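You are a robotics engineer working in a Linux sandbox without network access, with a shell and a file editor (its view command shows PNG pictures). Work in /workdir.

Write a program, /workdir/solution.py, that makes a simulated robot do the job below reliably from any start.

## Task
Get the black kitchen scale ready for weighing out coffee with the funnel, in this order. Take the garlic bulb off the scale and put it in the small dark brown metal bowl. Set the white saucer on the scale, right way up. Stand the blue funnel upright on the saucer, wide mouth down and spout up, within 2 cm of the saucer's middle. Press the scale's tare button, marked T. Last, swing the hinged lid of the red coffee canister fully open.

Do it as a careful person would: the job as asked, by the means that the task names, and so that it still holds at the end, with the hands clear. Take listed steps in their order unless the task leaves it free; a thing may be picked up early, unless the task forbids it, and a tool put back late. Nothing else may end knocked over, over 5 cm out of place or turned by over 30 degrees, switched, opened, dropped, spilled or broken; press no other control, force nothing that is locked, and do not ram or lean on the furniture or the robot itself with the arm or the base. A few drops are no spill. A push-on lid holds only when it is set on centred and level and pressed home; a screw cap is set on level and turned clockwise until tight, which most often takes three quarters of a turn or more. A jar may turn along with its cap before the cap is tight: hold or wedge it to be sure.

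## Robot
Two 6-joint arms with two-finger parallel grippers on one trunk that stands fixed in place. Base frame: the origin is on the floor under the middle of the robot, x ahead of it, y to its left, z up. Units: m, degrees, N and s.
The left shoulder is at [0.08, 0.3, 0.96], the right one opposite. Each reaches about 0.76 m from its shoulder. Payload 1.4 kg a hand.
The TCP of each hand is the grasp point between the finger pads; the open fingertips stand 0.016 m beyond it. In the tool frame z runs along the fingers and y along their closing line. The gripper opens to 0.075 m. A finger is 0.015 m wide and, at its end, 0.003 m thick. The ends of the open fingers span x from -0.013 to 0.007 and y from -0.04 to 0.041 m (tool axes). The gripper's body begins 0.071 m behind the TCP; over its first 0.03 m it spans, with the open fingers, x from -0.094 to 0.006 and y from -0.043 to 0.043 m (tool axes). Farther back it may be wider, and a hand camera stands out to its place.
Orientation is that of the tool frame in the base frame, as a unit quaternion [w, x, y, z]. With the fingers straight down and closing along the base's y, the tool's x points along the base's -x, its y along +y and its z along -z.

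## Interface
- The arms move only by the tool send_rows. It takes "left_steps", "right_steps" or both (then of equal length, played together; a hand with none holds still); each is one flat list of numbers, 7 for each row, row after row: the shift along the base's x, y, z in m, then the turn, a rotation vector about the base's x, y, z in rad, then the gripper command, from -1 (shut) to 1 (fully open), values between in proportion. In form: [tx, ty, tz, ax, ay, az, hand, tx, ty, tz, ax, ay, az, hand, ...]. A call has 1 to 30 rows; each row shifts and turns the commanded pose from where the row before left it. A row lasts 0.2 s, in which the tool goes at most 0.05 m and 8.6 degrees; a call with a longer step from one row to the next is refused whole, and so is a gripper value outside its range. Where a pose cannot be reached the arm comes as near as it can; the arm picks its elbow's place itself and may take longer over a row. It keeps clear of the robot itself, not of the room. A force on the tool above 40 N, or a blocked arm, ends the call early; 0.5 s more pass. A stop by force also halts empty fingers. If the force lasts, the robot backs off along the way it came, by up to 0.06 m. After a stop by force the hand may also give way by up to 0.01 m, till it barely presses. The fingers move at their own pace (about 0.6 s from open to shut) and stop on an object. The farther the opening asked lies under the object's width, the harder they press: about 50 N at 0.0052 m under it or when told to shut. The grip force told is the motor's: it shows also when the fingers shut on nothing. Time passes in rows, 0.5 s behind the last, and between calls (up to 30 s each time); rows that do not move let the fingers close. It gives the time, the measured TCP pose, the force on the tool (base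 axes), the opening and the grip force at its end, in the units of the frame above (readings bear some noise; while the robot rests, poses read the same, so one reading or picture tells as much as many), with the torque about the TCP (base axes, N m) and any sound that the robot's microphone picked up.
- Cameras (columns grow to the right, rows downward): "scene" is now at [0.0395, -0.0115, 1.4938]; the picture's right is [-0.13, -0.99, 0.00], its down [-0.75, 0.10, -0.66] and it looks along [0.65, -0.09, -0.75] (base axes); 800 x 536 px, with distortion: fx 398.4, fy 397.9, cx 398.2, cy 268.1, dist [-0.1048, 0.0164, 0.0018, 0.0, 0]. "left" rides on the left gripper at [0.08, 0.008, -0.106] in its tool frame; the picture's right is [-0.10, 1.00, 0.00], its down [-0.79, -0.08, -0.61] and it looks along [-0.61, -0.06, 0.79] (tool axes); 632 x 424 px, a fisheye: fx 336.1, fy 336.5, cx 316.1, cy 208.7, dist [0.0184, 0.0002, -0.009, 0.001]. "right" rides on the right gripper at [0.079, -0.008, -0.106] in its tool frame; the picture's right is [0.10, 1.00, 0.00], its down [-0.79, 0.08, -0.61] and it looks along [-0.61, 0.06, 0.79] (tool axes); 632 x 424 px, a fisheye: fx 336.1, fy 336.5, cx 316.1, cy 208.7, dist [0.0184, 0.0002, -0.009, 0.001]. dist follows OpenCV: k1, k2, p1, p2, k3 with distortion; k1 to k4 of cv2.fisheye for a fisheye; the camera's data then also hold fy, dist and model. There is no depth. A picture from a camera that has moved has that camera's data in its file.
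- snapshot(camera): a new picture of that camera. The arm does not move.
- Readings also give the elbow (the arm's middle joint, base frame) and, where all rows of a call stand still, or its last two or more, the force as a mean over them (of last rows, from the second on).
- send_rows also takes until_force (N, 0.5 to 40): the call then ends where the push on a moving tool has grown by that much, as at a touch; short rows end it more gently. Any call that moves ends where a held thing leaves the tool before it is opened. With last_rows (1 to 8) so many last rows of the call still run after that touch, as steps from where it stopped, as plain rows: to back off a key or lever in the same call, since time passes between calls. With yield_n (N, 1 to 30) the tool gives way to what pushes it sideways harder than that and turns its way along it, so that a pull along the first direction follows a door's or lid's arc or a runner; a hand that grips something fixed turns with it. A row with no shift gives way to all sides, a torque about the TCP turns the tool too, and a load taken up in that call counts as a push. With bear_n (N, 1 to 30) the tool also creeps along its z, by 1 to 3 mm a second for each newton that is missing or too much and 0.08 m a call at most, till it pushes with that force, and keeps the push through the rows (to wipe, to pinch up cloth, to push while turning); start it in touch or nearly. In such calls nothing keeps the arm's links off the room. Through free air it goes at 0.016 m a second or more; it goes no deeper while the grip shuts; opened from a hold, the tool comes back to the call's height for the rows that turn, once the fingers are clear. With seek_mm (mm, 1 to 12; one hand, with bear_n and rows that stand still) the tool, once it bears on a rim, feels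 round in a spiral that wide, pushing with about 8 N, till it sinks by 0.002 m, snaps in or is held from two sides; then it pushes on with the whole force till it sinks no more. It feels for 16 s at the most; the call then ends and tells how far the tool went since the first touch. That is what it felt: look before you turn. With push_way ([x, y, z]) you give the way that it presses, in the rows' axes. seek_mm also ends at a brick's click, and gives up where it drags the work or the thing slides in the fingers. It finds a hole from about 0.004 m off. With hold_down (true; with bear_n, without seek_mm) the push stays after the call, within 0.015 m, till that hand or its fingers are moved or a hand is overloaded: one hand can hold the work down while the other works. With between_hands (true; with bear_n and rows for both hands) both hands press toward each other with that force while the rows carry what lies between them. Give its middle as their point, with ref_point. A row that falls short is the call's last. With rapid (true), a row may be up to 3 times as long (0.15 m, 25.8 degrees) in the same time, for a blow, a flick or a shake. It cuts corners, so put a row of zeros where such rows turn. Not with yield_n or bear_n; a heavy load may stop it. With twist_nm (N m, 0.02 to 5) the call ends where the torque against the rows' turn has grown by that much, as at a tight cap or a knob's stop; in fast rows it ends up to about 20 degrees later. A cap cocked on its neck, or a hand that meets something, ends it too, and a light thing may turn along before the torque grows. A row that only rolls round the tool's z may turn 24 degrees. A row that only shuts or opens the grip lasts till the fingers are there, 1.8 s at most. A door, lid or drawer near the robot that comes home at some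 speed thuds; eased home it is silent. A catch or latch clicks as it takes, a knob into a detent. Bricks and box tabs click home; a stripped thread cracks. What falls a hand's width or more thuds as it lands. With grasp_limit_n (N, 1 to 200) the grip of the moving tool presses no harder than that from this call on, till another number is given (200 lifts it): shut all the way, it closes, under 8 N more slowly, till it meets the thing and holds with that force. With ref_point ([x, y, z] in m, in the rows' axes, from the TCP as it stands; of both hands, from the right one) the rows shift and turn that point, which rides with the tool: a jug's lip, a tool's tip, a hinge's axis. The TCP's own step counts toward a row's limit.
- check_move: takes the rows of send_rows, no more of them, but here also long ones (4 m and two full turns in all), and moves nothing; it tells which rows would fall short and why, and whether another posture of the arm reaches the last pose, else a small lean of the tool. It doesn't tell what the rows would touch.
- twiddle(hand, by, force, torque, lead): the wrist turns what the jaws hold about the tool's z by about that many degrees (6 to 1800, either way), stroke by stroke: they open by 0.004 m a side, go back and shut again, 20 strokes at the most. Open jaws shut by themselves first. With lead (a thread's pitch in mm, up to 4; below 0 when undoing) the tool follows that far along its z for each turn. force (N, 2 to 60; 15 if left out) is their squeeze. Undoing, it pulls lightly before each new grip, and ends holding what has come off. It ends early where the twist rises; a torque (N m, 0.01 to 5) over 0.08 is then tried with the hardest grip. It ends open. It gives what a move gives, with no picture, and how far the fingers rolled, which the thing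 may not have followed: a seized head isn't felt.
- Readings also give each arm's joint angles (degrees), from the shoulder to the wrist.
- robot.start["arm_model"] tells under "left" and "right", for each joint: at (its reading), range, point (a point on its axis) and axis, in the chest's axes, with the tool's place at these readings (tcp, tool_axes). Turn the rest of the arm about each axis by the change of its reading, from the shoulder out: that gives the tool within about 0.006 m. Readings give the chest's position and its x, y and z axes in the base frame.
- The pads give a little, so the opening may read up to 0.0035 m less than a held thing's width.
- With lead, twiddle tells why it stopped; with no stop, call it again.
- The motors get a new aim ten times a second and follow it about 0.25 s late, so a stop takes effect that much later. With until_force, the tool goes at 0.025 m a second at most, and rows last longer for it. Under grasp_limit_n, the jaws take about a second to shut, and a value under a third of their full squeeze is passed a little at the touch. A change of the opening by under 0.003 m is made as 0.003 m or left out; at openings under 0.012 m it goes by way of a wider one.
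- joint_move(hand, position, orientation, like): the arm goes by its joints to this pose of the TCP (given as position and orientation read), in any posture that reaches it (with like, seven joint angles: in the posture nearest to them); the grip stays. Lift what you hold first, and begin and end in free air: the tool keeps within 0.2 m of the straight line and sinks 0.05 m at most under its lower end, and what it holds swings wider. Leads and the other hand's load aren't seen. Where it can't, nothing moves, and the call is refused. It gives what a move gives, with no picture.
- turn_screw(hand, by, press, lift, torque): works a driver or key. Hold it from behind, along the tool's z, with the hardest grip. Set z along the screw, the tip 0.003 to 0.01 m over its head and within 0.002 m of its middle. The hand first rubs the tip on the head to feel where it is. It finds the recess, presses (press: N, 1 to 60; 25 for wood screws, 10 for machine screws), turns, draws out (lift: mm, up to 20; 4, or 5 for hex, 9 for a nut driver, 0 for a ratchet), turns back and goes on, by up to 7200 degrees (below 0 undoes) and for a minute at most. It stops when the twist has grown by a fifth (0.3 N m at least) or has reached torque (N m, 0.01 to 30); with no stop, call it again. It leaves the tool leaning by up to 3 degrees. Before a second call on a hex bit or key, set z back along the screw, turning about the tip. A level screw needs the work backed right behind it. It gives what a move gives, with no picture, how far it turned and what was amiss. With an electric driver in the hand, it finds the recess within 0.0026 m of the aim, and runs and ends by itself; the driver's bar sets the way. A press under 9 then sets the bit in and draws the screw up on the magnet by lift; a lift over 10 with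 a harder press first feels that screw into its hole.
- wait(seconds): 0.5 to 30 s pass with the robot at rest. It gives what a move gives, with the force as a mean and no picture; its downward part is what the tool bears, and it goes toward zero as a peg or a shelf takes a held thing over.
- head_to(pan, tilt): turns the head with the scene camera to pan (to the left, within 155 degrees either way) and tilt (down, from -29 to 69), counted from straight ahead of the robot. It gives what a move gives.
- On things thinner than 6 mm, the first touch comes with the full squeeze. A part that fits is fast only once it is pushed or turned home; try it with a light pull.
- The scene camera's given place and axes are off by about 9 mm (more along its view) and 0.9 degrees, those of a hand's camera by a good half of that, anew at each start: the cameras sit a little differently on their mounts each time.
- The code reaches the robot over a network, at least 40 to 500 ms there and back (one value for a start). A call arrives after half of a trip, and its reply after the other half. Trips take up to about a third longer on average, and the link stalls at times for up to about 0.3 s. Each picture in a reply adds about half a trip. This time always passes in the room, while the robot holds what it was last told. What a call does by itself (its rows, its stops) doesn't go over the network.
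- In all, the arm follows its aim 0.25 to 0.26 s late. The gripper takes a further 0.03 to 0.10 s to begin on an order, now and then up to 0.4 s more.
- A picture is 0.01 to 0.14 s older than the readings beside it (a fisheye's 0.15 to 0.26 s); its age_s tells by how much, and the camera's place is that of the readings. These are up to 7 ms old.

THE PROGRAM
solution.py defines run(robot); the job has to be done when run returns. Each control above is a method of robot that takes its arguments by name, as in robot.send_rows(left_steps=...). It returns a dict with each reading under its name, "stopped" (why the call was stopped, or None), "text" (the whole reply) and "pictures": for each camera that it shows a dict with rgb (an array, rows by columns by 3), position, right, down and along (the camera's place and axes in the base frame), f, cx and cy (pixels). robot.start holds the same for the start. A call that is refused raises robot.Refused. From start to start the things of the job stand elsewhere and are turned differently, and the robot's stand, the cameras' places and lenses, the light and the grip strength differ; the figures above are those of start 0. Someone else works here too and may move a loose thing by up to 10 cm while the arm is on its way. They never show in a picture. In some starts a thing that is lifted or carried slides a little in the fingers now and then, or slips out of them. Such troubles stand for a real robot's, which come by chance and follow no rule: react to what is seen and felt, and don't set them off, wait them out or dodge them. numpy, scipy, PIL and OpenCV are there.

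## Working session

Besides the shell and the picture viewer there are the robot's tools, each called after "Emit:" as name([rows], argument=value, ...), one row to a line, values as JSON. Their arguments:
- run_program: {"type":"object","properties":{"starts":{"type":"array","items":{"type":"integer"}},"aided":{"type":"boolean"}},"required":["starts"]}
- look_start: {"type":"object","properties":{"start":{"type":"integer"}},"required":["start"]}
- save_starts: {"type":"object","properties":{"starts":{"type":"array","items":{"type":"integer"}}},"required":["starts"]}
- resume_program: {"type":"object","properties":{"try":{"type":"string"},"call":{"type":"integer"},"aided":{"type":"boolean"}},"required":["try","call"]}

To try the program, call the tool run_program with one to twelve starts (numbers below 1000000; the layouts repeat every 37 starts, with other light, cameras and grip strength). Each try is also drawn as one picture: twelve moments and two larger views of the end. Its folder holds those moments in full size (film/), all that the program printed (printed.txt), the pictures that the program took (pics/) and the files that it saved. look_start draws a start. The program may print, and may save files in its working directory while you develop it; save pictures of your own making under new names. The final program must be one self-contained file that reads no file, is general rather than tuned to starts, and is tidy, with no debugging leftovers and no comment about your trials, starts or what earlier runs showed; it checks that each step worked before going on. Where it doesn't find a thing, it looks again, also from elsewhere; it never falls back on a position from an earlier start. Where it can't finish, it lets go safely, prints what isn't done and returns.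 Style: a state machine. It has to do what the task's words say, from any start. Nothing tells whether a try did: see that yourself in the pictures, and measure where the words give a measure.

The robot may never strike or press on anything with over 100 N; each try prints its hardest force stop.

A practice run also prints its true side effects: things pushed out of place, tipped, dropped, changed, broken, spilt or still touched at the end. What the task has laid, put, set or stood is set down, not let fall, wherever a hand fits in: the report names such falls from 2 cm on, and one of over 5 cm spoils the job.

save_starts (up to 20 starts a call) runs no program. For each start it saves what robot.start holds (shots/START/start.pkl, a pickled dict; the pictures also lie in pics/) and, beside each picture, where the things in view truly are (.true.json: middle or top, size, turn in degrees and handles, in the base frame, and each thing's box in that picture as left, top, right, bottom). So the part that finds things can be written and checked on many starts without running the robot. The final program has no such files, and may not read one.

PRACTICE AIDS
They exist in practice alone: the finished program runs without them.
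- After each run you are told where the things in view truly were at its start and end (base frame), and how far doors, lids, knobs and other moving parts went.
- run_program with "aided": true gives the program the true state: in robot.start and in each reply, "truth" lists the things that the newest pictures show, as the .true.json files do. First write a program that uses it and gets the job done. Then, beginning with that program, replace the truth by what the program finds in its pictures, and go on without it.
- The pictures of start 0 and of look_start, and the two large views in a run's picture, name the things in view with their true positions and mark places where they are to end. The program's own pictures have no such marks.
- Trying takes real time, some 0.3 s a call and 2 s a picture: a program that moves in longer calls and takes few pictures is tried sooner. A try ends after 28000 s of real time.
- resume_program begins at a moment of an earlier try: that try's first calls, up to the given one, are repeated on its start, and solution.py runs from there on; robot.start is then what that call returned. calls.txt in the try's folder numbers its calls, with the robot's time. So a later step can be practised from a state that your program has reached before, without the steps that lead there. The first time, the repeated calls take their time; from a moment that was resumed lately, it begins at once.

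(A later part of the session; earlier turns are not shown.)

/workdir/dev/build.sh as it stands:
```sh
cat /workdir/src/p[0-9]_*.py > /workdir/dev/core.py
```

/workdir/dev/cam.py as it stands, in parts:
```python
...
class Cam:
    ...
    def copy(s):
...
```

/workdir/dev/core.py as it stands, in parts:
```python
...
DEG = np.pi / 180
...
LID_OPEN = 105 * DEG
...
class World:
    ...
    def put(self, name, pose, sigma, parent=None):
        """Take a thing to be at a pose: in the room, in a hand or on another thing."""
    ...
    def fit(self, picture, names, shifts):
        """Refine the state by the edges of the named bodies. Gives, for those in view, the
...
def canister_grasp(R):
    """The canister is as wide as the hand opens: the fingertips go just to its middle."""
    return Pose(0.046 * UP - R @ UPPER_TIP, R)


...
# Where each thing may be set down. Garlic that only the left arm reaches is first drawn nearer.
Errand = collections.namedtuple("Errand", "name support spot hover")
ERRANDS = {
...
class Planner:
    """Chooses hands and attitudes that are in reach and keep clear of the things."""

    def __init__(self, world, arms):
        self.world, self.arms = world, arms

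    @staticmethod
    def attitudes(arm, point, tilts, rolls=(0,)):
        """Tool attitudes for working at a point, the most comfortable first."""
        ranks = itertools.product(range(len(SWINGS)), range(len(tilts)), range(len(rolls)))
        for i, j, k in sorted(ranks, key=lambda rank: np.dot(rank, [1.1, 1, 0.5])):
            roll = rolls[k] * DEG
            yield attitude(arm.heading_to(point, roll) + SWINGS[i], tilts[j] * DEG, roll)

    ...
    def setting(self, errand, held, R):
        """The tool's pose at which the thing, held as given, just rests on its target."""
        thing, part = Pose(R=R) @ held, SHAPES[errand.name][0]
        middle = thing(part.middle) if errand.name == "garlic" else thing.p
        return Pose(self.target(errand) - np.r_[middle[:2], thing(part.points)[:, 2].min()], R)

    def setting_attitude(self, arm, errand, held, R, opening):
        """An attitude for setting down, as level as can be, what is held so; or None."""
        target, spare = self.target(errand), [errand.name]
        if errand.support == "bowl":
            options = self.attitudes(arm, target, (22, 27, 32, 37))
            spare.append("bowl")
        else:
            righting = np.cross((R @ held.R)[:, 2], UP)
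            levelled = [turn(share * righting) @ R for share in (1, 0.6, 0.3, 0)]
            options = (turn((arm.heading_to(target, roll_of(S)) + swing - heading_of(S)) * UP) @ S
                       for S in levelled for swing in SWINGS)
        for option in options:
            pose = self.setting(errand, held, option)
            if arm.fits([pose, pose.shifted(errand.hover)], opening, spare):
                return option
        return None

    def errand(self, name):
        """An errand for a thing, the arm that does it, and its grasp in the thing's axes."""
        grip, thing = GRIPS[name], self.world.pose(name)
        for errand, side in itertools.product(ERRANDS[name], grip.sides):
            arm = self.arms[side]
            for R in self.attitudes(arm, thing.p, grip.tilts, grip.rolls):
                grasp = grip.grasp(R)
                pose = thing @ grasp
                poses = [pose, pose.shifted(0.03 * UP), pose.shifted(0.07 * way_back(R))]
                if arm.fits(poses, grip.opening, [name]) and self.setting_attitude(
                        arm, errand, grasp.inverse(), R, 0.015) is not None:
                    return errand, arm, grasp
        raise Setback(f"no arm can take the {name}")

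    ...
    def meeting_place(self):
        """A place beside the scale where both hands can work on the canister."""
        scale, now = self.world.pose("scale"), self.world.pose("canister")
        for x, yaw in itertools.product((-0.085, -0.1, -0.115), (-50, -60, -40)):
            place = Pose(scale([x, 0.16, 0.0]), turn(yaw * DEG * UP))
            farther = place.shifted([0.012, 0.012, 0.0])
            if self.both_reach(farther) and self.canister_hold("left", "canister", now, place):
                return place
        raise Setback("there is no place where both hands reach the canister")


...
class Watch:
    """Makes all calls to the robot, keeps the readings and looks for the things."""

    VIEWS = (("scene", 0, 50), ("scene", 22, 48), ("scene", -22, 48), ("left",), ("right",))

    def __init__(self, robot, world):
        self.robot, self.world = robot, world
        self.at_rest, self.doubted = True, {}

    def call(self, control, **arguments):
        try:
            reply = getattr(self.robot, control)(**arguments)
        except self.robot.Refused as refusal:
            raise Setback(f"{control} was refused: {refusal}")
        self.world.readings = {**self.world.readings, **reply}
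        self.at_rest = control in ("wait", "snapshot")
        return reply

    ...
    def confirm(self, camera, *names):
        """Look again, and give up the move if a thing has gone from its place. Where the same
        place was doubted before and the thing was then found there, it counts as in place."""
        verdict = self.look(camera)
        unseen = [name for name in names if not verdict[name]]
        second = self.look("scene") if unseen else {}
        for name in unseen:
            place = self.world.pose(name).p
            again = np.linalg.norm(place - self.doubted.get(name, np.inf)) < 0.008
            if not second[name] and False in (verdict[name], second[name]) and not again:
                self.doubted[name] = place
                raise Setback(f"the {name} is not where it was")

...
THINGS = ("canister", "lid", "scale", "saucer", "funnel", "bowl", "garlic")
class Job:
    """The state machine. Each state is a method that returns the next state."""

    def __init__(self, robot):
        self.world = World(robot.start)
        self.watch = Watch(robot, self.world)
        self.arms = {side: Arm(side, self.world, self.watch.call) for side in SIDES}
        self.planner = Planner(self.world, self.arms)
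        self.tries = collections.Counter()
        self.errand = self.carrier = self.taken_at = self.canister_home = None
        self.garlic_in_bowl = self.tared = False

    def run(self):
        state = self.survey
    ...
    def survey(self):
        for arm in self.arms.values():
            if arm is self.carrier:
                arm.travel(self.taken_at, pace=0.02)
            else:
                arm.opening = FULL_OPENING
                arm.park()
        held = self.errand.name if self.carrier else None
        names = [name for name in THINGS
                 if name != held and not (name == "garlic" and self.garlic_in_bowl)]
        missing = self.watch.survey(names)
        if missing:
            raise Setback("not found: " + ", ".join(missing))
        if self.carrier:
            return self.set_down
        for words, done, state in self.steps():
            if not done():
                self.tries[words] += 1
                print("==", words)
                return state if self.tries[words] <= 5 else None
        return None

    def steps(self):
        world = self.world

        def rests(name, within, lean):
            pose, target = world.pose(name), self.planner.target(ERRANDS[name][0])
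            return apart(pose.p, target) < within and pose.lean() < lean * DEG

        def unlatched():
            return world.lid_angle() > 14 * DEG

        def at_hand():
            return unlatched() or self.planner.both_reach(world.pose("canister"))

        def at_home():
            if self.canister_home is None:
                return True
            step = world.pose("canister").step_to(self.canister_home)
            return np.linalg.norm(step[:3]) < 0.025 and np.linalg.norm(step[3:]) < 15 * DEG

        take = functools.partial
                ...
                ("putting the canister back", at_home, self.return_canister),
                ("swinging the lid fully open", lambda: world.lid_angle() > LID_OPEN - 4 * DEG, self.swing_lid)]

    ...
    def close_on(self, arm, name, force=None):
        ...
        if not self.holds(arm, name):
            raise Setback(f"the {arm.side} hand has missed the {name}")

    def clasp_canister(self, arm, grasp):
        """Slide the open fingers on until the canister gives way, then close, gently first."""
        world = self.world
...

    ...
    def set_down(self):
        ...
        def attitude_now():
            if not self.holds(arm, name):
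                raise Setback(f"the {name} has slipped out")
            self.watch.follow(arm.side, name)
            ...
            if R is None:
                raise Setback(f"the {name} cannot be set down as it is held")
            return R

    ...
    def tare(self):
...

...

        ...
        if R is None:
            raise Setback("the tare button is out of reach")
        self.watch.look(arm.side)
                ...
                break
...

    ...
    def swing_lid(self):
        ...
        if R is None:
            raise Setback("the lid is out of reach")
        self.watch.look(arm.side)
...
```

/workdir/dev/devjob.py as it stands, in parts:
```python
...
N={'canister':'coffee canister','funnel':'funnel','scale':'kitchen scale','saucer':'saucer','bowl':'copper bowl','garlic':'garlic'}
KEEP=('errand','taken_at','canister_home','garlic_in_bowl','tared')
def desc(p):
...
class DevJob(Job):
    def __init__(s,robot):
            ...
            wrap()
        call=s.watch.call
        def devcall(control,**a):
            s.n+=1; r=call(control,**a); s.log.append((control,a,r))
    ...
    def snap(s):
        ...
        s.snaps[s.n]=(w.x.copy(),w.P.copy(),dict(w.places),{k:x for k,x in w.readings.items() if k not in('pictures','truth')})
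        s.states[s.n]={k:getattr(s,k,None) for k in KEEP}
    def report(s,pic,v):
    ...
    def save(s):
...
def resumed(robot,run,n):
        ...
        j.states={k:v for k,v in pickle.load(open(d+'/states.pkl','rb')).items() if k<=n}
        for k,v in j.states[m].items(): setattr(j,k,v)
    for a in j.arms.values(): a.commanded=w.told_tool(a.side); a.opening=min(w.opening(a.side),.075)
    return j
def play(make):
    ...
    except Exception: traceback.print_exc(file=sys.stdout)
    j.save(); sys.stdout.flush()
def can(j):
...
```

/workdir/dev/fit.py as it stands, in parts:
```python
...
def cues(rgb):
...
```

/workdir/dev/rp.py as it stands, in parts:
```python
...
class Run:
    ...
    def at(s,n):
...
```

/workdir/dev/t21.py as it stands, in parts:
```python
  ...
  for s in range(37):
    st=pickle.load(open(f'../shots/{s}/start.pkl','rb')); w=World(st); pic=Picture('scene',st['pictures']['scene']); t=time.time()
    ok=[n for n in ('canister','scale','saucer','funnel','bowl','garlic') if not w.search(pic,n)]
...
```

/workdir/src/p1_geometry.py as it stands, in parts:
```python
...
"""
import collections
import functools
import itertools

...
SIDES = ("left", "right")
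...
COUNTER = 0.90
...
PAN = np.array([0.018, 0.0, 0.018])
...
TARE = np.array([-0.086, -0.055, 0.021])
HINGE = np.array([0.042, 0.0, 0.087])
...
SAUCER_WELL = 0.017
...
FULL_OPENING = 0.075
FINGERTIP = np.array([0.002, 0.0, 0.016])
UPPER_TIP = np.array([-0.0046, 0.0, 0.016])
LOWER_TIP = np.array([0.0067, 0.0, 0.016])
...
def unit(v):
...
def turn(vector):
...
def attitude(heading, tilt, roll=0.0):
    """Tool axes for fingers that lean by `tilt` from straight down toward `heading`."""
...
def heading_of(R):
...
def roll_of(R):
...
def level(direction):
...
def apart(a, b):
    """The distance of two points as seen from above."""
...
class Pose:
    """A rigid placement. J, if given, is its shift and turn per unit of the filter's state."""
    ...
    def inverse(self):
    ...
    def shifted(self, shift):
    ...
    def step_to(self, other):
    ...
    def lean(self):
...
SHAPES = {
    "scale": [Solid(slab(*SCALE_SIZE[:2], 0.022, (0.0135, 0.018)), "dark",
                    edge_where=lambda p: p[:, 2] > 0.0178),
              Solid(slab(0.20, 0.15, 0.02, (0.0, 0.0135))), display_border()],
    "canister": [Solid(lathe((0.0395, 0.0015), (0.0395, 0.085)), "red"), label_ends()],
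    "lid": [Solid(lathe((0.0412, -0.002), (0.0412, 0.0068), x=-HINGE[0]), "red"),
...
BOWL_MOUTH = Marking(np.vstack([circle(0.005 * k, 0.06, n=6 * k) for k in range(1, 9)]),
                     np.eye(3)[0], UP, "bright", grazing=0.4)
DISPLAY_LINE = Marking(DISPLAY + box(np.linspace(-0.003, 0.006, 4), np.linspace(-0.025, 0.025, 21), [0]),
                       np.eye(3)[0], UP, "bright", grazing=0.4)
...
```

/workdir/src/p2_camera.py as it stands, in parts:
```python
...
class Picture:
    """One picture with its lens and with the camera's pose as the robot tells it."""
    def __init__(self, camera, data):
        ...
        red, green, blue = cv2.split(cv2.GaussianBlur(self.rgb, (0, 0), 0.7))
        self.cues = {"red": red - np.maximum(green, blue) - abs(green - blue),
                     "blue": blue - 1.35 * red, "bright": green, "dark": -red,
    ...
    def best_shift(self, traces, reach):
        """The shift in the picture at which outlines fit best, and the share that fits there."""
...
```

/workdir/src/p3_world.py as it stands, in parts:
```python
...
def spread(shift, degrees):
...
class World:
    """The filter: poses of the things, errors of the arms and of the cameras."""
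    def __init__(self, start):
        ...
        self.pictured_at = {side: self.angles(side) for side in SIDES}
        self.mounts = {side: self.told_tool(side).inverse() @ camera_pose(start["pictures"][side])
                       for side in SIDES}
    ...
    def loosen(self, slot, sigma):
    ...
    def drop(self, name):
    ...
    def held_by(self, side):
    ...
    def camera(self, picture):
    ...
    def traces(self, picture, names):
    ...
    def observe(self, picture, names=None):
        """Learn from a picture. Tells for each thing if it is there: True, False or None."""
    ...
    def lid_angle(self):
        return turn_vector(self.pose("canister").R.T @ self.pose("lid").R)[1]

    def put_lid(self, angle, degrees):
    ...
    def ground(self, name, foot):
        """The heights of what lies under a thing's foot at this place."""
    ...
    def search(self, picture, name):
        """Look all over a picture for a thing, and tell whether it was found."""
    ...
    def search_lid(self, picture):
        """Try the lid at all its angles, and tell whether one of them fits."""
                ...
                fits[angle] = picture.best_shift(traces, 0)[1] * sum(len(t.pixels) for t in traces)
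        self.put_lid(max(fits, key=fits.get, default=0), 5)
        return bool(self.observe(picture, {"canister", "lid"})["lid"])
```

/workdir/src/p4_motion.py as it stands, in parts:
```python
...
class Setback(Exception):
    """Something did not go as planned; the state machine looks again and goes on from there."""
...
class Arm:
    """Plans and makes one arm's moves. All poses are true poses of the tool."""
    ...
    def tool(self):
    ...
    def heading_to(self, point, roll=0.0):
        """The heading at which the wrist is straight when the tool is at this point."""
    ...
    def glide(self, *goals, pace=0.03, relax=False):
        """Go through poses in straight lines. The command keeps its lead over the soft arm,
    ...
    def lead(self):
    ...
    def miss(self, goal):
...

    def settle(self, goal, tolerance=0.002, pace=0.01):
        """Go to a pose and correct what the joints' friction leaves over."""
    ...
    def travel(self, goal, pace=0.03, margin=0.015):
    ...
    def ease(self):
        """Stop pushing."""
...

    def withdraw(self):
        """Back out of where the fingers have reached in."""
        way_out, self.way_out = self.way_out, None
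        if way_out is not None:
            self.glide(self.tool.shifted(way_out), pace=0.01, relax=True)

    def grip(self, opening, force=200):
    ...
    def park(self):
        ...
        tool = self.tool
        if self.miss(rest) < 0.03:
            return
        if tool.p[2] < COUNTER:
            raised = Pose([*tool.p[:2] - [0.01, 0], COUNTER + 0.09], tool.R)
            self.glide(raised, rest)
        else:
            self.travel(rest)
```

```bash
cd /workdir && python3 - <<'EOF'
p='src/p3_world.py'; s=open(p).read()
s=s.replace('''        self.put_lid(max(fits, key=fits.get, default=0), 5)
        return bool(self.observe(picture, {"canister", "lid"})["lid"])
''','''        angle = max(fits, key=fits.get, default=0.0)
        self.put_lid(*((angle, 5) if angle > 10 * DEG else (0.0, 0)))
        return bool(self.observe(picture, {"canister", "lid"})["lid"])
''',1)
open(p,'w').write(s)
EOF
sh dev/build.sh; cd dev; cat > t22.py <<'EOF'
from rp import *
def fits(w,pic):
    out=[]
    for angle in np.linspace(0, LID_OPEN, 15):
        w.put_lid(angle, 0); tr=w.traces(pic,{'lid'})['lid']
        out.append('%3.0f/%-2d'%(100*pic.best_shift(tr,0)[1],sum(len(t.pixels) for t in tr)) if tr else '  -   ')
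    return ' '.join(out)
R=Run('022')
for n in (161,190,259,294,318):
    w,pic=R.at(n); print(n,fits(w,pic),w.search_lid(pic),'%.0f'%(w.lid_angle()/DEG))
for s in range(0,37,6):
    st=pickle.load(open(f'../shots/{s}/start.pkl','rb')); w=World(st); pic=Picture('scene',st['pictures']['scene'])
    w.search(pic,'canister'); print('%3d'%s,fits(w,pic),w.search_lid(pic),'%.0f'%(w.lid_angle()/DEG))
EOF
python3 t22.py
```

```text
161 100/24 100/23  98/22  80/22  42/23   8/33 -18/33 -17/35 -15/37 -14/38 -13/40 -12/41 -11/43 -11/43 -10/44 True 0
190 100/30 100/29  83/28  64/28  48/28  40/29  35/29  26/31  14/33  -9/39 -11/40 -11/41  -9/43  -9/44  -8/45 True 0
259  63/29  72/28  95/28 100/28 100/28  66/28  41/29  30/30  20/32   8/35 -12/39 -11/40 -11/41 -10/42  -8/44 True 22
294  93/24  99/23  98/23 100/22  90/23  20/33 -19/34 -19/35 -18/37 -17/38 -15/40 -14/41 -13/43 -11/44 -11/44 True 0
318  55/24  34/23  11/23 -14/22 -29/23 -30/33 -16/33  10/35  31/37  46/38  58/40  70/41  89/43  95/44  95/44 True 106
  0 100/21 100/19  99/18  70/19  44/20   3/28 -18/29 -16/31 -15/32 -14/34 -13/35 -12/36 -11/37 -10/38  -9/38 True 0
  6  88/21  59/20  28/19  13/21   1/21 -16/30 -15/31 -13/32 -11/34 -11/35  -9/37  -9/38  -8/39  -6/40  -5/40 False 0
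 12 100/21  99/19  78/19  39/19  18/20 -15/28 -15/29 -16/30 -14/31 -11/33 -10/34  -8/35  -9/36  -8/37  -7/37 False 0
 18 100/25  94/23  71/22  44/23  18/23  -3/32 -17/34 -15/36 -13/37 -12/39 -10/41 -10/42  -9/43  -9/44  -7/45 True 0
 24  75/25  49/25  28/24  10/23  -4/26 -15/35 -12/36 -13/38 -10/40 -11/41  -9/43  -8/45  -6/46  -6/47  -6/47 False 0
 30 100/21  93/20  70/20  43/19  16/20  -8/28 -17/29 -16/30 -13/32 -12/33 -11/35 -10/36  -9/37  -8/38  -8/38 False 0
 36  91/24  62/23  39/22  21/22   1/23 -15/33 -14/33 -13/35 -11/37 -10/38  -8/40  -8/41  -7/42  -7/43  -5/44 False 0
```

```bash
cd /workdir/dev; cat > t22.py <<'EOF'
from rp import *
def fits(w,pic):
    out=[]
    for angle in np.linspace(0, LID_OPEN, 15):
        w.put_lid(angle, 0); tr=w.traces(pic,{'lid'})['lid']
        out.append('%3.0f/%-2d'%(100*pic.best_shift(tr,0)[1],sum(len(t.pixels) for t in tr)) if tr else '  -   ')
    return ' '.join(out)
R=Run('022')
for n in (212,250,263,290,298,314):
    w,pic=R.at(n); print(n,fits(w,pic),w.search_lid(pic),'%.0f'%(w.lid_angle()/DEG))
for k in (1,1.6,2.5):
  out=''
  for n in (173,178,181,202,208,275,283,298,302):
    w,pic=R.at(n); pic.cues['red']*=k; sh=w.fit(pic,{'canister','lid'},{}); out+=' %d:'%n+'/'.join('%.2f'%sh[x][0] if x in sh else '-' for x in('canister','lid'))
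  print(k,out)
EOF
python3 t22.py
```

```text
212  85/33  79/32 -11/56 -15/56 -10/54 -15/55 -20/54 -22/56 -21/59 -19/62 -18/68 -19/67 -18/62 -18/58 -18/50 True 0
250   2/40 -10/40   2/44  76/72  26/74  28/68  10/66   3/65  -7/64 -13/65 -15/66 -16/63 -17/63 -18/61 -20/56 True 22
263   7/52   2/53   1/58  70/61  36/64  23/65  17/66  12/67   8/68   4/69   5/68   9/68   5/66   0/66   5/64 True 22
290   4/51   8/53  -3/57  64/59  38/62  32/63  28/64  25/65  20/66  17/66  15/65  13/65   9/65   9/63  10/61 True 22
298  -8/48 -23/77 -15/85  61/90  25/90  18/90  12/90  12/90  15/90  19/90  17/90  11/90   9/90  11/90  13/90 False 23
314   2/53  -4/53  -8/56 -11/57  -9/69  -4/66   0/64   8/72  18/76  25/77  31/79  37/81  53/82  78/83 100/84 True 106
1  173:0.56/0.28 178:0.40/0.15 181:0.80/0.02 202:0.30/0.39 208:0.50/0.20 275:0.71/0.27 283:0.52/0.42 298:0.86/0.48 302:0.77/0.44
1.6  173:0.65/0.23 178:0.67/0.41 181:0.82/0.05 202:0.60/0.93 208:0.80/0.65 275:0.79/0.37 283:0.72/0.25 298:0.90/0.53 302:0.82/0.48
2.5  173:0.89/0.33 178:0.77/0.45 181:0.90/0.34 202:0.72/1.00 208:0.72/0.88 275:0.84/0.59 283:0.78/0.63 298:0.90/0.54 302:0.83/0.51
```

```bash
cd /workdir && sed -i 's/"red": red - np.maximum(green, blue) - abs(green - blue),/"red": 2 * (red - np.maximum(green, blue) - abs(green - blue)),/' src/p2_camera.py && sh dev/build.sh && cd dev && cat > t23.py <<'EOF'
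from rp import *
import copy,collections,sys
rng=np.random.default_rng(0)
cases=[]
for run,top in (('011_start1',160),('012_start2',60),('012_start38',60),('014_start7',60),('018_start19',40),('018_start3_',40),('020_start16',40),('020_start8',40)):
    try: R=Run(run)
    except Exception as e: continue
    for n in sorted(R.snaps):
        if n<=top and R.log[n][0]=='snapshot': cases.append((run,n,R))
print(len(cases))
for name in sys.argv[1:]:
  good=[];bad=[]; V=collections.Counter()
  for run,n,R in cases:
    w,pic=R.at(n)
    if name not in w.places or w.places[name][0]: continue
    x,P=w.x.copy(),w.P.copy()
    sh=w.fit(pic,{name},{})
    if name not in sh: continue
    good.append((round(sh[name][0],2),sh[name][1],run,n,pic.camera[0]))
    for k in range(3):
        w.x,w.P=x.copy(),P.copy(); a=rng.uniform(0,6.28); d=rng.uniform(.03,.1); s=w.slots[name]
        w.x[s.start:s.start+2]+=d*np.array([np.cos(a),np.sin(a)])
        sh=w.fit(pic,{name},{})
        if name in sh: bad.append((round(sh[name][0],2),sh[name][1],run,n,pic.camera[0]))
  for cam in 's','lr':
    g=np.array([x[0] for x in good if x[4] in cam]); b=np.array([x[0] for x in bad if x[4] in cam])
    print(name,cam,'good',len(g),np.percentile(g,[0,5,15,50]),'bad',len(b),np.percentile(b,[50,85,95,100]))
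  print('  worst good',sorted(good)[:4]); print('  best bad',sorted(bad)[-4:])
EOF
python3 t23.py saucer funnel canister bowl garlic scale 2>&1 | cut -c1-220
```

```text
85
saucer s good 8 [0.86 0.86 0.87 0.99] bad 24 [0.17 0.22 0.24 0.27]
saucer lr good 54 [0.56 0.6  0.65 0.92] bad 139 [0.14 0.25 0.29 0.65]
  worst good [(np.float64(0.56), 36, '011_start1', 136, 'r'), (np.float64(0.57), 30, '011_start1', 139, 'r'), (np.float64(0.59), 27, '011_start1', 148, 'r'), (np.float64(0.6), 77, '020_start16', 37, 'l')]
  best bad [(np.float64(0.36), 42, '011_start1', 148, 'r'), (np.float64(0.38), 64, '020_start16', 37, 'l'), (np.float64(0.41), 37, '011_start1', 148, 'r'), (np.float64(0.65), 26, '011_start1', 9, 'r')]
funnel s good 5 [0.94 0.94 0.94 0.94] bad 15 [0.03 0.04 0.1  0.16]
funnel lr good 49 [0.51 0.64 0.8  1.  ] bad 137 [0.01 0.06 0.23 0.64]
  worst good [(np.float64(0.51), 37, '011_start1', 24, 'r'), (np.float64(0.56), 34, '011_start1', 27, 'r'), (np.float64(0.57), 37, '011_start1', 20, 'r'), (np.float64(0.75), 32, '011_start1', 132, 'r')]
  best bad [(np.float64(0.35), 49, '020_start16', 9, 'l'), (np.float64(0.4), 57, '020_start16', 33, 'l'), (np.float64(0.57), 21, '018_start19', 37, 'l'), (np.float64(0.64), 53, '011_start1', 66, 'l')]
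canister s good 8 [1. 1. 1. 1.] bad 24 [0.04 0.11 0.15 0.22]
canister lr good 59 [0.44 0.76 0.84 0.9 ] bad 169 [0.03 0.11 0.24 0.9 ]
  worst good [(np.float64(0.44), 72, '014_start7', 10, 'l'), (np.float64(0.68), 57, '014_start7', 21, 'l'), (np.float64(0.74), 47, '011_start1', 20, 'r'), (np.float64(0.76), 58, '014_start7', 15, 'l')]
  best bad [(np.float64(0.35), 52, '020_start8', 33, 'l'), (np.float64(0.4), 47, '014_start7', 7, 'r'), (np.float64(0.52), 46, '020_start16', 12, 'l'), (np.float64(0.9), 21, '011_start1', 93, 'r')]
bowl s good 7 [0.   0.   0.   0.96] bad 19 [0.   0.   0.   0.05]
bowl lr good 17 [0.   0.52 0.67 1.  ] bad 45 [0.   0.34 0.44 0.51]
  worst good [(np.float64(0.0), 14, '011_start1', 16, 's'), (np.float64(0.0), 27, '011_start1', 21, 's'), (np.float64(0.0), 52, '014_start7', 7, 'r'), (np.float64(0.65), 54, '011_start1', 34, 'r')]
  best bad [(np.float64(0.42), 36, '014_start7', 15, 'l'), (np.float64(0.44), 18, '020_start16', 6, 'l'), (np.float64(0.46), 13, '014_start7', 6, 'l'), (np.float64(0.51), 37, '014_start7', 21, 'l')]
Traceback (most recent call last):
  File "/workdir/dev/t23.py", line 27, in <module>
    print(name,cam,'good',len(g),np.percentile(g,[0,5,15,50]),'bad',len(b),np.percentile(b,[50,85,95,100]))
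                                 ~~~~~~~~~~~~~^^^^^^^^^^^^^^^
IndexError: index -1 is out of bounds for axis 0 with size 0
```

```bash
cd /workdir && cat > src/p5_job.py <<'EOF'


# ---------------------------------------------------------------- planning

SWINGS = np.array([0, 10, -10, 20, -20, 32, -32]) * DEG


def garlic_grasp(R):
    return Pose(0.015 * UP - R @ [0.0, 0.0, 0.007], R)


def funnel_grasp(R):
    return Pose(0.099 * UP - R @ [-0.003, 0.0, 0.002], R)


def saucer_grasp(R):
    """One finger over the saucer's rim and one under it."""
    lower_tip = R @ [0.0, -np.sign(R[2, 1]) * (GRIPS["saucer"].opening / 2 + 0.003), 0.016]
    return Pose(-0.054 * level(R[:, 2]) + 0.0035 * UP - lower_tip, R)


def canister_grasp(R):
    """The canister is as wide as the hand opens: the fingertips go just to its middle."""
    return Pose(0.046 * UP - R @ UPPER_TIP, R)


def tab_grasp(R, angle=0.0):
    """The lid's tab pinched by its sides, in the canister's axes."""
    tab = HINGE + turn([0, angle, 0]) @ [-0.087, 0.0, 0.0]
    return Pose(tab - 0.005 * UP - R @ UPPER_TIP, R)


class Grip(collections.namedtuple("Grip", "sides grasp tilts rolls slope opening widths force")):
    """How a thing is taken. `widths` bound the opening of a hand that holds it."""

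    def back(self, R):
        """The direction from which the hand comes, and in which it backs off."""
        return unit(-R[:, 2] * [1, 1, self.slope])


GRIPS = {
    "garlic": Grip(("right", "left"), garlic_grasp, (25, 30, 35, 40, 44, 47, 50, 53, 56), (0,), 1,
                   opening=FULL_OPENING, widths=(0.025, 0.06), force=14),
    "saucer": Grip(("left", "right"), saucer_grasp, (58, 53, 48), (90, -90), 0.6,
                   opening=0.03, widths=(0.001, 0.012), force=40),
    "funnel": Grip(("right", "left"), funnel_grasp, (45, 50, 55, 60, 65, 70, 75), (0,), 1,
                   opening=0.05, widths=(0.008, 0.022), force=14),
    "canister": Grip(SIDES, canister_grasp, (63, 67, 58), (0,), 0.22,
                     opening=FULL_OPENING, widths=(0.07, 0.08), force=40),
    "lid": Grip(("left",), tab_grasp, (46, 52, 58), (0,), 1,
                opening=0.046, widths=(0.018, 0.028), force=50),
}
# The headings, counted from the tab's line, at which the canister seats between the fingers.
CANISTER_HEADINGS = {"left": 22.5 * DEG, "right": 112.5 * DEG}

# Where each thing is set down. Garlic that only the left arm reaches is first drawn nearer.
Errand = collections.namedtuple("Errand", "name support spot hover")
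ERRANDS = {
    "garlic": [Errand("garlic", "bowl", 0.014 * UP, 0.065 * UP),
               Errand("garlic", "scale", PAN + [-0.035, -0.04, 0.001], 0.02 * UP)],
    "saucer": [Errand("saucer", "scale", PAN - 0.001 * UP, 0.02 * UP)],
    "funnel": [Errand("funnel", "saucer", SAUCER_WELL * UP, 0.02 * UP)],
}


def needed(plan, complaint):
    if plan is None:
        raise Setback(complaint)
    return plan


class Planner:
    """Chooses hands and attitudes that are in reach and keep clear of the things."""

    def __init__(self, world, arms):
        self.world, self.arms = world, arms

    @staticmethod
    def attitudes(arm, point, tilts, rolls=(0,)):
        """Tool attitudes for working at a point, the most comfortable first."""
        ranks = itertools.product(range(len(SWINGS)), range(len(tilts)), range(len(rolls)))
        for i, j, k in sorted(ranks, key=lambda rank: np.dot(rank, [1.1, 1, 0.5])):
            roll = rolls[k] * DEG
            yield attitude(arm.heading_to(point, roll) + SWINGS[i], tilts[j] * DEG, roll)

    def target(self, errand):
        return self.world.pose(errand.support)(errand.spot)

    def setting(self, errand, held, R):
        """The tool's pose at which the thing, held as given, just rests on its target."""
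        thing, part = Pose(R=R) @ held, SHAPES[errand.name][0]
        middle = thing(part.middle) if errand.name == "garlic" else thing.p
        return Pose(self.target(errand) - np.r_[middle[:2], thing(part.points)[:, 2].min()], R)

    def setting_attitude(self, arm, errand, held, R, opening):
        """An attitude for setting down, as level as can be, what is held so; or None."""
        target, spare = self.target(errand), [errand.name]
        if errand.support == "bowl":
            options = self.attitudes(arm, target, (22, 27, 32, 37))
            spare.append("bowl")
        else:
            righting = np.cross((R @ held.R)[:, 2], UP)
            levelled = [turn(share * righting) @ R for share in (1, 0.6, 0.3, 0)]
            options = (turn((arm.heading_to(target, roll_of(S)) + swing - heading_of(S)) * UP) @ S
                       for S in levelled for swing in SWINGS)
        for option in options:
            pose = self.setting(errand, held, option)
            if arm.fits([pose, pose.shifted(errand.hover)], opening, spare):
                return option
        return None

    def errand(self, name):
        """An errand for a thing, the arm that does it and its grasp of the thing; or None."""
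        grip, thing = GRIPS[name], self.world.pose(name)
        for errand, side in itertools.product(ERRANDS[name], grip.sides):
            arm = self.arms[side]
            if apart(self.target(errand), arm.chain.points[0]) > REACHES[errand.support]:
                continue
            for R in self.attitudes(arm, thing.p, grip.tilts, grip.rolls):
                grasp = grip.grasp(R)
                pose = thing @ grasp
                poses = [pose, pose.shifted(0.03 * UP), pose.shifted(0.07 * grip.back(R))]
                if arm.fits(poses, grip.opening, [name]) and self.setting_attitude(
                        arm, errand, grasp.inverse(), R, 0.015) is not None:
                    return errand, arm, grasp
        return None

    def canister_hold(self, side, name, *places):
        """A grasp of the canister, or of its lid, that works at all these places; or None."""
        grip = GRIPS[name]
        heading = CANISTER_HEADINGS[side] if name == "canister" else 0.0
        for tilt in grip.tilts:
            grasp = grip.grasp(attitude(heading, tilt * DEG))
            ways = [[pose, pose.shifted(0.07 * grip.back(pose.R))]
                    for pose in (place @ grasp for place in places)]
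            if all(self.arms[side].fits(way, grip.opening, ["canister"], 0.006) for way in ways):
                return grasp
        return None

    def both_reach(self, place):
        return all(self.canister_hold(side, name, place)
                   for side, name in (("right", "canister"), ("left", "lid")))

    def meeting_place(self):
        """A place beside the scale where both hands can work on the canister; or None."""
        scale, now = self.world.pose("scale"), self.world.pose("canister")
        for x, yaw in itertools.product((-0.09, -0.105, -0.12), (-50, -60, -40)):
            place = Pose(scale([x, 0.16, 0.0]), turn(yaw * DEG * UP))
            if (self.both_reach(place.shifted([0.012, 0.012, 0.0]))
                    and self.canister_hold("left", "canister", now, place)):
                return place
        return None


# ---------------------------------------------------------------- looking

class Watch:
    """Makes all calls to the robot, keeps the readings and looks for the things."""

    VIEWS = (("scene", 0, 50), ("scene", 22, 48), ("scene", -22, 48), ("left",), ("right",))

    def __init__(self, robot, world):
        self.robot, self.world = robot, world
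        self.at_rest, self.doubted = True, {}
        self.garlic_in_bowl, self.display_is_zero = False, None

    def call(self, control, **arguments):
        try:
            reply = getattr(self.robot, control)(**arguments)
        except self.robot.Refused as refusal:
            raise Setback(f"{control} was refused: {refusal}") from refusal
        self.world.readings = {**self.world.readings, **reply}
        self.at_rest = control in ("wait", "snapshot")
        return reply

    def picture(self, camera):
        if not self.at_rest:
            self.call("wait", seconds=0.5)
        return Picture(camera, self.call("snapshot", camera=camera)["pictures"][camera])

    def look(self, camera):
        return self.world.observe(self.picture(camera))

    def confirm(self, camera, name):
        """Look again, and give up the move if a thing has gone from its place. Where the same
        place was doubted before and the thing was then found there, it counts as in place."""
        first = self.look(camera)[name]
        second = first or self.look("scene")[name]
        place = self.world.pose(name).p
        again = np.linalg.norm(place - self.doubted.get(name, np.inf)) < 0.008
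        if not second and False in (first, second) and not again:
            self.doubted[name] = place
            raise Setback(f"the {name} is not where it was")

    def follow(self, side, name):
        """Find a held thing between the fingers, where it may have slid."""
        picture = self.picture(side)
        for shift, degrees in ((0.002, 3), (0.006, 8), (0.012, 15)):
            self.world.loosen(name, spread(shift, 0 if name == "garlic" else degrees))
            if self.world.observe(picture)[name] is not False:
                return
        self.look("scene")

    def look_into_bowl(self, picture):
        """The bowl is dark inside, so the garlic shows in it as a pale patch."""
        colours = self.world.colours(picture, "bowl", BOWL_MOUTH)
        if colours is not None:
            red, green, blue = colours.T
            if np.mean((green > 80) & (blue > 0.75 * red)) > 0.035:
                self.garlic_in_bowl = True
                self.world.drop("garlic")

    def read_display(self, picture):
        """Its text is centred, so blank ends mean a weight of one digit."""
        colours = self.world.colours(picture, "scale", DISPLAY_LINE)
        if colours is not None:
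            line = colours[:, 1].reshape(4, -1).mean(0)
            self.display_is_zero = min(*line[:3], *line[-3:]) > 0.8 * colours[:, 1].max()

    def survey(self, held):
        """Find all things but the held one, in view after view. Gives those not found."""
        world, self.display_is_zero = self.world, None
        wanted = [name for name in THINGS if name != held]
        lost = {name for name in wanted if name not in world.places}
        for camera, *head in self.VIEWS:
            if head:
                self.call("head_to", pan=head[0], tilt=head[1])
            picture = self.picture(camera)
            verdict = world.observe(picture)
            lost |= {name for name in wanted if verdict.get(name) is False}
            for name in list(wanted):
                if name == "garlic" and not verdict.get(name) and "bowl" not in wanted:
                    self.look_into_bowl(picture)
                if (verdict.get(name) or name == "garlic" and self.garlic_in_bowl
                        or name in lost and world.search(picture, name)):
                    wanted.remove(name)
            if "canister" in world.places and "lid" not in world.places:
                world.put_lid(0.0, 0)
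            if verdict.get("lid") is False and world.lid_angle() > 60 * DEG:
                world.search_lid(picture)
            if "scale" not in wanted and head and self.display_is_zero is None:
                self.read_display(picture)
            if not wanted:
                break
        return [name for name in wanted if name in lost]


# ---------------------------------------------------------------- the job

class Job:
    """The state machine. Each state is a method that returns the next state.

    survey -> the first step that is not done -> survey ... -> finish
    A setback in any state leads through recover back to survey.
    """

    TRIES_PER_STEP, SETBACKS = 6, 14

    def __init__(self, robot):
        self.world = World(robot.start)
        self.watch = Watch(robot, self.world)
        self.arms = {side: Arm(side, self.world, self.watch.call) for side in SIDES}
        self.planner = Planner(self.world, self.arms)
        self.steps = [
            ("the garlic in the bowl", lambda: self.watch.garlic_in_bowl,
             functools.partial(self.pick, "garlic")),
            ("the saucer on the scale", lambda: self.rests("saucer", 0.02, 5),
             functools.partial(self.pick, "saucer")),
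            ("the funnel on the saucer", lambda: self.rests("funnel", 0.009, 7),
             functools.partial(self.pick, "funnel")),
            ("the scale tared", self.tared, self.tare),
            ("the lid's catch undone", self.unlatched, self.unlatch),
            ("the canister back in its place", self.canister_at_home, self.return_canister),
            ("the lid fully open", self.lid_open, self.swing_lid),
        ]
        self.undone, self.tries = self.steps, collections.Counter()
        self.errand = self.carrier = self.taken_at = self.canister_home = None
        self.clicked = False

    def run(self):
        state, setbacks = self.survey, 0
        while state:
            try:
                state = state()
            except Setback as setback:
                print(f"Setback: {setback}.")
                setbacks += 1
                state = self.recover if setbacks <= self.SETBACKS else self.finish

    # ---- what holds

    def holds(self, arm, name):
        low, high = GRIPS[name].widths
        return arm.opening == 0 and low < self.world.opening(arm.side) < high

    def rests(self, name, within, degrees):
        pose, target = self.world.pose(name), self.planner.target(ERRANDS[name][0])
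        return apart(pose.p, target) < within and pose.lean() < degrees * DEG

    def tared(self):
        return self.clicked and self.watch.display_is_zero in (True, None)

    def unlatched(self):
        return self.world.lid_angle() > 14 * DEG

    def lid_open(self):
        return self.world.lid_angle() > LID_OPEN - 4 * DEG

    def canister_at_home(self):
        now = self.world.pose("canister")
        step = now.step_to(self.canister_home or now)
        return np.linalg.norm(step[:3]) < 0.025 and np.linalg.norm(step[3:]) < 15 * DEG

    # ---- parts of steps

    def reach(self, arm, name, goal, back, opening, stops=(0.075, 0.05, 0.025, 0, 0)):
        """Come up to `goal()`, a pose at a thing, with a look and a correction at each stop."""
        self.watch.look(arm.side)
        arm.opening = opening
        arm.travel(goal().shifted(stops[0] * back))
        for distance in stops[1:]:
            self.watch.confirm(arm.side, name)
            arm.way_out = (stops[0] - distance) * back
            arm.settle(goal().shifted(distance * back))

    def close_on(self, arm, name, force=None):
        arm.grip(0, force or GRIPS[name].force)
        if not self.holds(arm, name):
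            raise Setback(f"the {arm.side} hand has missed the {name}")

    def let_go(self, arm, name):
        """Open the hand where the thing has come to rest, and back off."""
        world, grip, R = self.world, GRIPS[name], arm.tool.R
        rest = Pose(world.pose(name).p)
        rest.p[2] = world.ground(name, rest.p).max()
        arm.grip(world.opening(arm.side) + 0.012)
        world.put(name, rest, spread([0.005, 0.005, 0.002], [2, 2, 0]))
        self.carrier = None
        if name == "garlic":
            arm.way_out = 0.07 * UP
        else:
            arm.opening, arm.way_out = grip.opening, 0.06 * grip.back(R)
            arm.glide(rest @ grip.grasp(R), pace=0.004, relax=True)
        arm.withdraw()

    def clasp_canister(self, arm, *later_places):
        """Slide the open fingers on until the canister gives way, then close, gently first."""
        world = self.world
        grasp = needed(self.planner.canister_hold(arm.side, "canister", world.pose("canister"),
                                                  *later_places),
                       f"the {arm.side} arm cannot take the canister")

        def goal():
            return world.pose("canister") @ grasp

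        back = GRIPS["canister"].back(goal().R)
        world.loosen("canister", spread([0.002, 0.002, 0], [0, 0, 3]))
        self.reach(arm, "canister", goal, back, FULL_OPENING, (0.08, 0.06, 0.022, 0.021))
        arm.way_out = 0.075 * back
        arm.glide(goal().shifted(-0.004 * level(back)), pace=0.003)
        world.loosen("canister", spread([0.008, 0.008, 0], [0, 0, 5]))
        self.close_on(arm, "canister", force=6)
        self.close_on(arm, "canister")
        self.watch.look(arm.side)

    def release_canister(self, arm):
        world = self.world
        if world.held_by(arm.side):
            self.watch.follow(arm.side, "canister")
            now = world.pose("canister")
            rest = Pose([*now.p[:2], COUNTER], turn(now.yaw() * UP))
            world.put("canister", rest, spread([0.004, 0.004, 0.001], [0.3, 0.3, 3]))
            arm.settle(rest.shifted(-0.001 * UP) @ now.inverse() @ arm.tool, pace=0.005)
        arm.grip(FULL_OPENING)
        arm.withdraw(0.075 * GRIPS["canister"].back(arm.tool.R))
        world.loosen("canister", spread([0.008, 0.008, 0], [0, 0, 5]))
        self.watch.look(arm.side)

    def carry_canister(self, place):
        world, arm = self.world, self.arms["left"]
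        self.clasp_canister(arm, place)
        held = arm.tool.inverse() @ world.pose("canister")
        world.put("canister", held, spread(0.002, 2), "left")
        arm.travel((place @ held.inverse()).shifted(0.008 * UP), pace=0.012, margin=0.006)
        self.release_canister(arm)

    def pull_apart(self, lifter, holder):
        """Lift the tab and press the canister down, harder step by step, till the lid comes."""
        pinch, hold = lifter.tool, holder.tool
        for _ in range(16):
            for _ in range(3):
                if holder.lead()[2] > -lifter.lead()[2] - 0.025:
                    holder.glide(hold.shifted(-0.012 * UP), pace=0.005)
            lifter.glide(Pose([*pinch.p[:2], lifter.tool.p[2] + 0.01], pinch.R), pace=0.004)
            if (lifter.tool.p - pinch.p - holder.tool.p + hold.p)[2] > 0.026:
                return
        raise Setback("the lid's catch does not give")

    # ---- the states

    def survey(self):
        for arm in self.arms.values():
            if arm is self.carrier:
                arm.travel(self.taken_at, pace=0.02)
            else:
                arm.park()
        missing = self.watch.survey(self.errand.name if self.carrier else None)
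        if missing:
            raise Setback("not found: " + ", ".join(missing))
        if self.carrier:
            return self.set_down
        self.undone = list(itertools.dropwhile(lambda step: step[1](), self.steps))
        if not self.undone:
            return self.finish
        words, _, state = self.undone[0]
        self.tries[words] += 1
        return state if self.tries[words] <= self.TRIES_PER_STEP else self.finish

    def pick(self, name):
        world, grip = self.world, GRIPS[name]
        self.errand, arm, grasp = needed(self.planner.errand(name), f"no arm can take the {name}")
        self.clicked = False
        self.reach(arm, name, lambda: world.pose(name) @ grasp, grip.back(grasp.R), grip.opening)
        held = arm.tool.inverse() @ world.pose(name)
        self.close_on(arm, name)
        world.put(name, held, spread(0.003, 0 if name == "garlic" else 4), arm.side)
        self.carrier, self.taken_at = arm, arm.tool.shifted(0.03 * UP)
        self.watch.follow(arm.side, name)
        arm.glide(self.taken_at, pace=0.01)
        return self.set_down

    def set_down(self):
        world, planner, arm, errand = self.world, self.planner, self.carrier, self.errand
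        name = errand.name

        def setting():
            self.watch.follow(arm.side, name)
            if not self.holds(arm, name):
                raise Setback(f"the {name} has slipped out")
            held = arm.tool.inverse() @ world.pose(name)
            R = planner.setting_attitude(arm, errand, held, arm.tool.R,
                                         world.opening(arm.side) + 0.012)
            return planner.setting(errand, held, needed(R, f"the {name} cannot be set down"))

        arm.travel(setting().shifted(errand.hover), pace=0.02)
        self.watch.confirm(arm.side, errand.support)
        arm.settle(setting().shifted(errand.hover / 2))
        arm.settle(setting(), pace=0.006)
        self.let_go(arm, name)
        picture = self.watch.picture(arm.side)
        if errand.support == "bowl":
            self.watch.look_into_bowl(picture)
        world.observe(picture)
        return self.survey

    def tare(self):
        world, arm = self.world, self.arms["right"]

        def on_button(R):
            return Pose(world.pose("scale")(TARE) - R @ LOWER_TIP, R)

        options = self.planner.attitudes(arm, world.pose("scale")(TARE), (25, 30, 35, 40, 45))
        R = needed(next((R for R in options if arm.fits(
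            [on_button(R).shifted(z * UP) for z in (0.004, 0.04)], 0)), None),
            "the tare button is out of reach")
        self.reach(arm, "scale", lambda: on_button(R), UP, 0, (0.05, 0.015, 0.003))
        pressed = on_button(R).shifted(-0.007 * UP)
        self.clicked = any("click" in str(arm.glide(pressed, pace=0.004).get("heard"))
                           for _ in range(4))
        arm.withdraw()
        return self.survey

    def unlatch(self):
        """The catch is stronger than the canister is heavy, so one hand holds the canister down
        while the other lifts the tab. First the canister is brought to where both reach it."""
        world, left, right = self.world, self.arms["left"], self.arms["right"]
        now, grip = world.pose("canister"), GRIPS["lid"]
        self.canister_home = self.canister_home or Pose(now.p, now.R)
        if not self.planner.both_reach(now):
            self.carry_canister(needed(self.planner.meeting_place(),
                                       "there is no place where both hands reach the canister"))
            return self.survey
        R = self.planner.canister_hold("left", "lid", now).R

        def at_tab(angle=None):
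            return world.pose("canister") @ tab_grasp(R, angle or world.lid_angle())

        self.clasp_canister(right)
        self.reach(left, "canister", at_tab, grip.back(at_tab().R), grip.opening)
        self.close_on(left, "lid")
        self.pull_apart(left, right)
        left.glide(at_tab(32 * DEG), pace=0.01, relax=True)
        right.ease()
        left.settle(at_tab(32 * DEG), tolerance=0.005)
        left.grip(grip.opening)
        left.withdraw()
        world.search_lid(self.watch.picture("left"))
        self.release_canister(right)
        return self.survey

    def return_canister(self):
        self.carry_canister(self.canister_home)
        return self.survey

    def swing_lid(self):
        """Closed fingers go under the lid and push it round its hinge to the stop."""
        world, arm = self.world, self.arms["left"]
        start, end = min(world.lid_angle(), 90 * DEG) - 4 * DEG, LID_OPEN + 5 * DEG

        def under_lid(R, angle):
            point = HINGE + turn([0, angle, 0]) @ [-0.068, 0.0, -0.006]
            return Pose(world.pose("canister")(point) - R @ FINGERTIP, R)

        options = self.planner.attitudes(arm, world.pose("lid").p, (85, 80, 75, 70), (90, -90))
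        R = needed(next((R for R in options if arm.fits(
            [under_lid(R, start), under_lid(R, end)], 0, ["canister"])), None),
            "the lid is out of reach")
        back = -level(R[:, 2])
        self.reach(arm, "canister", lambda: under_lid(R, start), back, 0, (0.09, 0.045, 0))
        for angle in np.linspace(start, end, int((end - start) / (10 * DEG)) + 2)[1:]:
            arm.glide(under_lid(R, angle), pace=0.006)
        arm.withdraw()
        world.search_lid(self.watch.picture(arm.side))
        return self.survey

    def recover(self):
        """Free the hands, but keep what is still held well."""
        world = self.world
        for arm in self.arms.values():
            name = world.held_by(arm.side)
            if name == "canister":
                self.release_canister(arm)
            elif name and self.holds(arm, name):
                continue
            elif name:
                foot = world.pose(name).p
                foot[2] = world.ground(name, foot).mean()
                world.put(name, Pose(foot), spread([0.02, 0.02, 0.005], [5, 5, 0]))
                self.carrier, arm.way_out = None, 0.06 * GRIPS[name].back(arm.tool.R)
            arm.ease()
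            if arm.opening == 0 and world.opening(arm.side) > 0.001:
                arm.grip(world.opening(arm.side) + 0.02)
            arm.withdraw()
        return self.survey

    def finish(self):
        """End with empty hands, clear of everything, and tell what is left undone."""
        if self.undone:
            with contextlib.suppress(Setback):
                if self.carrier:
                    self.carrier.travel(self.taken_at, pace=0.02)
                    self.carrier.settle(self.taken_at.shifted(-0.03 * UP), pace=0.006)
                    self.let_go(self.carrier, self.errand.name)
            for action in (self.recover, *(arm.park for arm in self.arms.values())):
                with contextlib.suppress(Setback):
                    action()
            print("Not done: " + "; ".join(words for words, _, _ in self.undone) + ".")
        else:
            print("The scale is ready and the canister is open.")


def run(robot):
    Job(robot).run()
EOF
python3 - <<'EOF'
p='/workdir/src/p4_motion.py'; s=open(p).read()
s=s.replace('''    def withdraw(self):
        """Back out of where the fingers have reached in."""
        way_out, self.way_out = self.way_out, None
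        if way_out is not None:
            self.glide(self.tool.shifted(way_out), pace=0.01, relax=True)
''','''    def withdraw(self, shift=None):
        """Back out of where the fingers have reached in."""
        shift, self.way_out = self.way_out if shift is None else shift, None
        if shift is not None:
            self.glide(self.tool.shifted(shift), pace=0.01, relax=True)
''',1)
s=s.replace('''        if self.miss(rest) < 0.03:
            return
        if tool.p[2] < COUNTER:
            raised = Pose([*tool.p[:2] - [0.01, 0], COUNTER + 0.09], tool.R)
            self.glide(raised, rest)
        else:
            self.travel(rest)
''','''        if tool.p[2] < COUNTER:
            self.glide(Pose([*tool.p[:2] - [0.01, 0], COUNTER + 0.09], tool.R), rest)
        elif self.miss(rest) > 0.03:
            self.travel(rest)
        if self.opening < FULL_OPENING:
            self.grip(FULL_OPENING)
''',1)
s=s.replace("def settle(self, goal, tolerance=0.002, pace=0.01)","def settle(self, goal, tolerance=0.0017, pace=0.01)")
open(p,'w').write(s)
p='/workdir/src/p1_geometry.py'; s=open(p).read()
s=s.replace("import collections\n","import collections\nimport contextlib\n")
s=s.replace('''UP = np''','''THINGS = ("canister", "scale", "saucer", "funnel", "bowl", "garlic")
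UP = np''',1)
open(p,'w').write(s)
p='/workdir/src/p5_job.py'; s=open(p).read()
s=s.replace('''            if apart(self.target(errand), arm.chain.points[0]) > REACHES[errand.support]:
                continue
''','''            if errand.support == "bowl" and apart(self.target(errand), arm.chain.points[0]) > 0.63:
                continue
''')
open(p,'w').write(s)
p='/workdir/dev/devjob.py'; s=open(p).read()
s=s.replace("KEEP=('errand','taken_at','canister_home','garlic_in_bowl','tared')","KEEP=('errand','taken_at','canister_home','clicked')")
s=s.replace("s.states[s.n]={k:getattr(s,k,None) for k in KEEP}","s.states[s.n]={k:getattr(s,k,None) for k in KEEP}; s.states[s.n].update(gib=s.watch.garlic_in_bowl,side=s.carrier and s.carrier.side)")
s=s.replace("        for k,v in j.states[m].items(): setattr(j,k,v)\n","        for k,v in j.states[m].items(): setattr(j,k,v)\n        j.watch.garlic_in_bowl=j.gib; j.carrier=j.arms.get(j.side)\n")
s=s.replace("        call=s.watch.call\n","""        def named(words,f):
            def g(): print('==',words,'gib',s.watch.garlic_in_bowl,'zero',s.watch.display_is_zero); return f()
            return g
        s.steps=[(a,b,named(a,c)) for a,b,c in s.steps]
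        call=s.watch.call
""")
s=s.replace("    j.save(); sys.stdout.flush()","    print('END',j.n,w_clock(j)); j.save(); sys.stdout.flush()\ndef w_clock(j): return j.world.readings['clock']")
open(p,'w').write(s)
EOF
sh dev/build.sh; cat > solution.py <<'EOF'
import sys; sys.path.insert(0,'/workdir/dev')
from devjob import *
def run(robot):
    play(lambda: DevJob(robot))
EOF
cp solution.py dev/sol_dev.py
cat > dev/sum.sh <<'EOF'
# sum.sh RUNPREFIX : setbacks and steps
for d in /workdir/runs/$1*; do echo "--- $(basename $d)"; grep -E "^==|Setback|STOPPED|Traceback|Error|Not done|ready|^END|heard" $d/debug.txt | sed 's/gib.*//; s/the //g; s/; commanded pose.*//' | tr '\n' '|' | cut -c1-${2:-900}; echo; done
EOF
cd dev && python3 t19.py | cut -c1-110 | head -3
```

```text
 0  gar:l h-21 t44 r0 gar:r h29 t47 r0 sau:l h-10 t58 r90 fun:r h5 t70 r0 meet [-90. 160.] -50 2.5s
 1  gar:r h25 t47 r0 sau:l h-13 t58 r90 fun:r h12 t55 r0 meet [-90. 160.] -50 0.3s
 2  gar:r h28 t50 r0 sau:l h-10 t58 r90 fun:r h11 t55 r0 meet [-90. 160.] -50 1.3s
```

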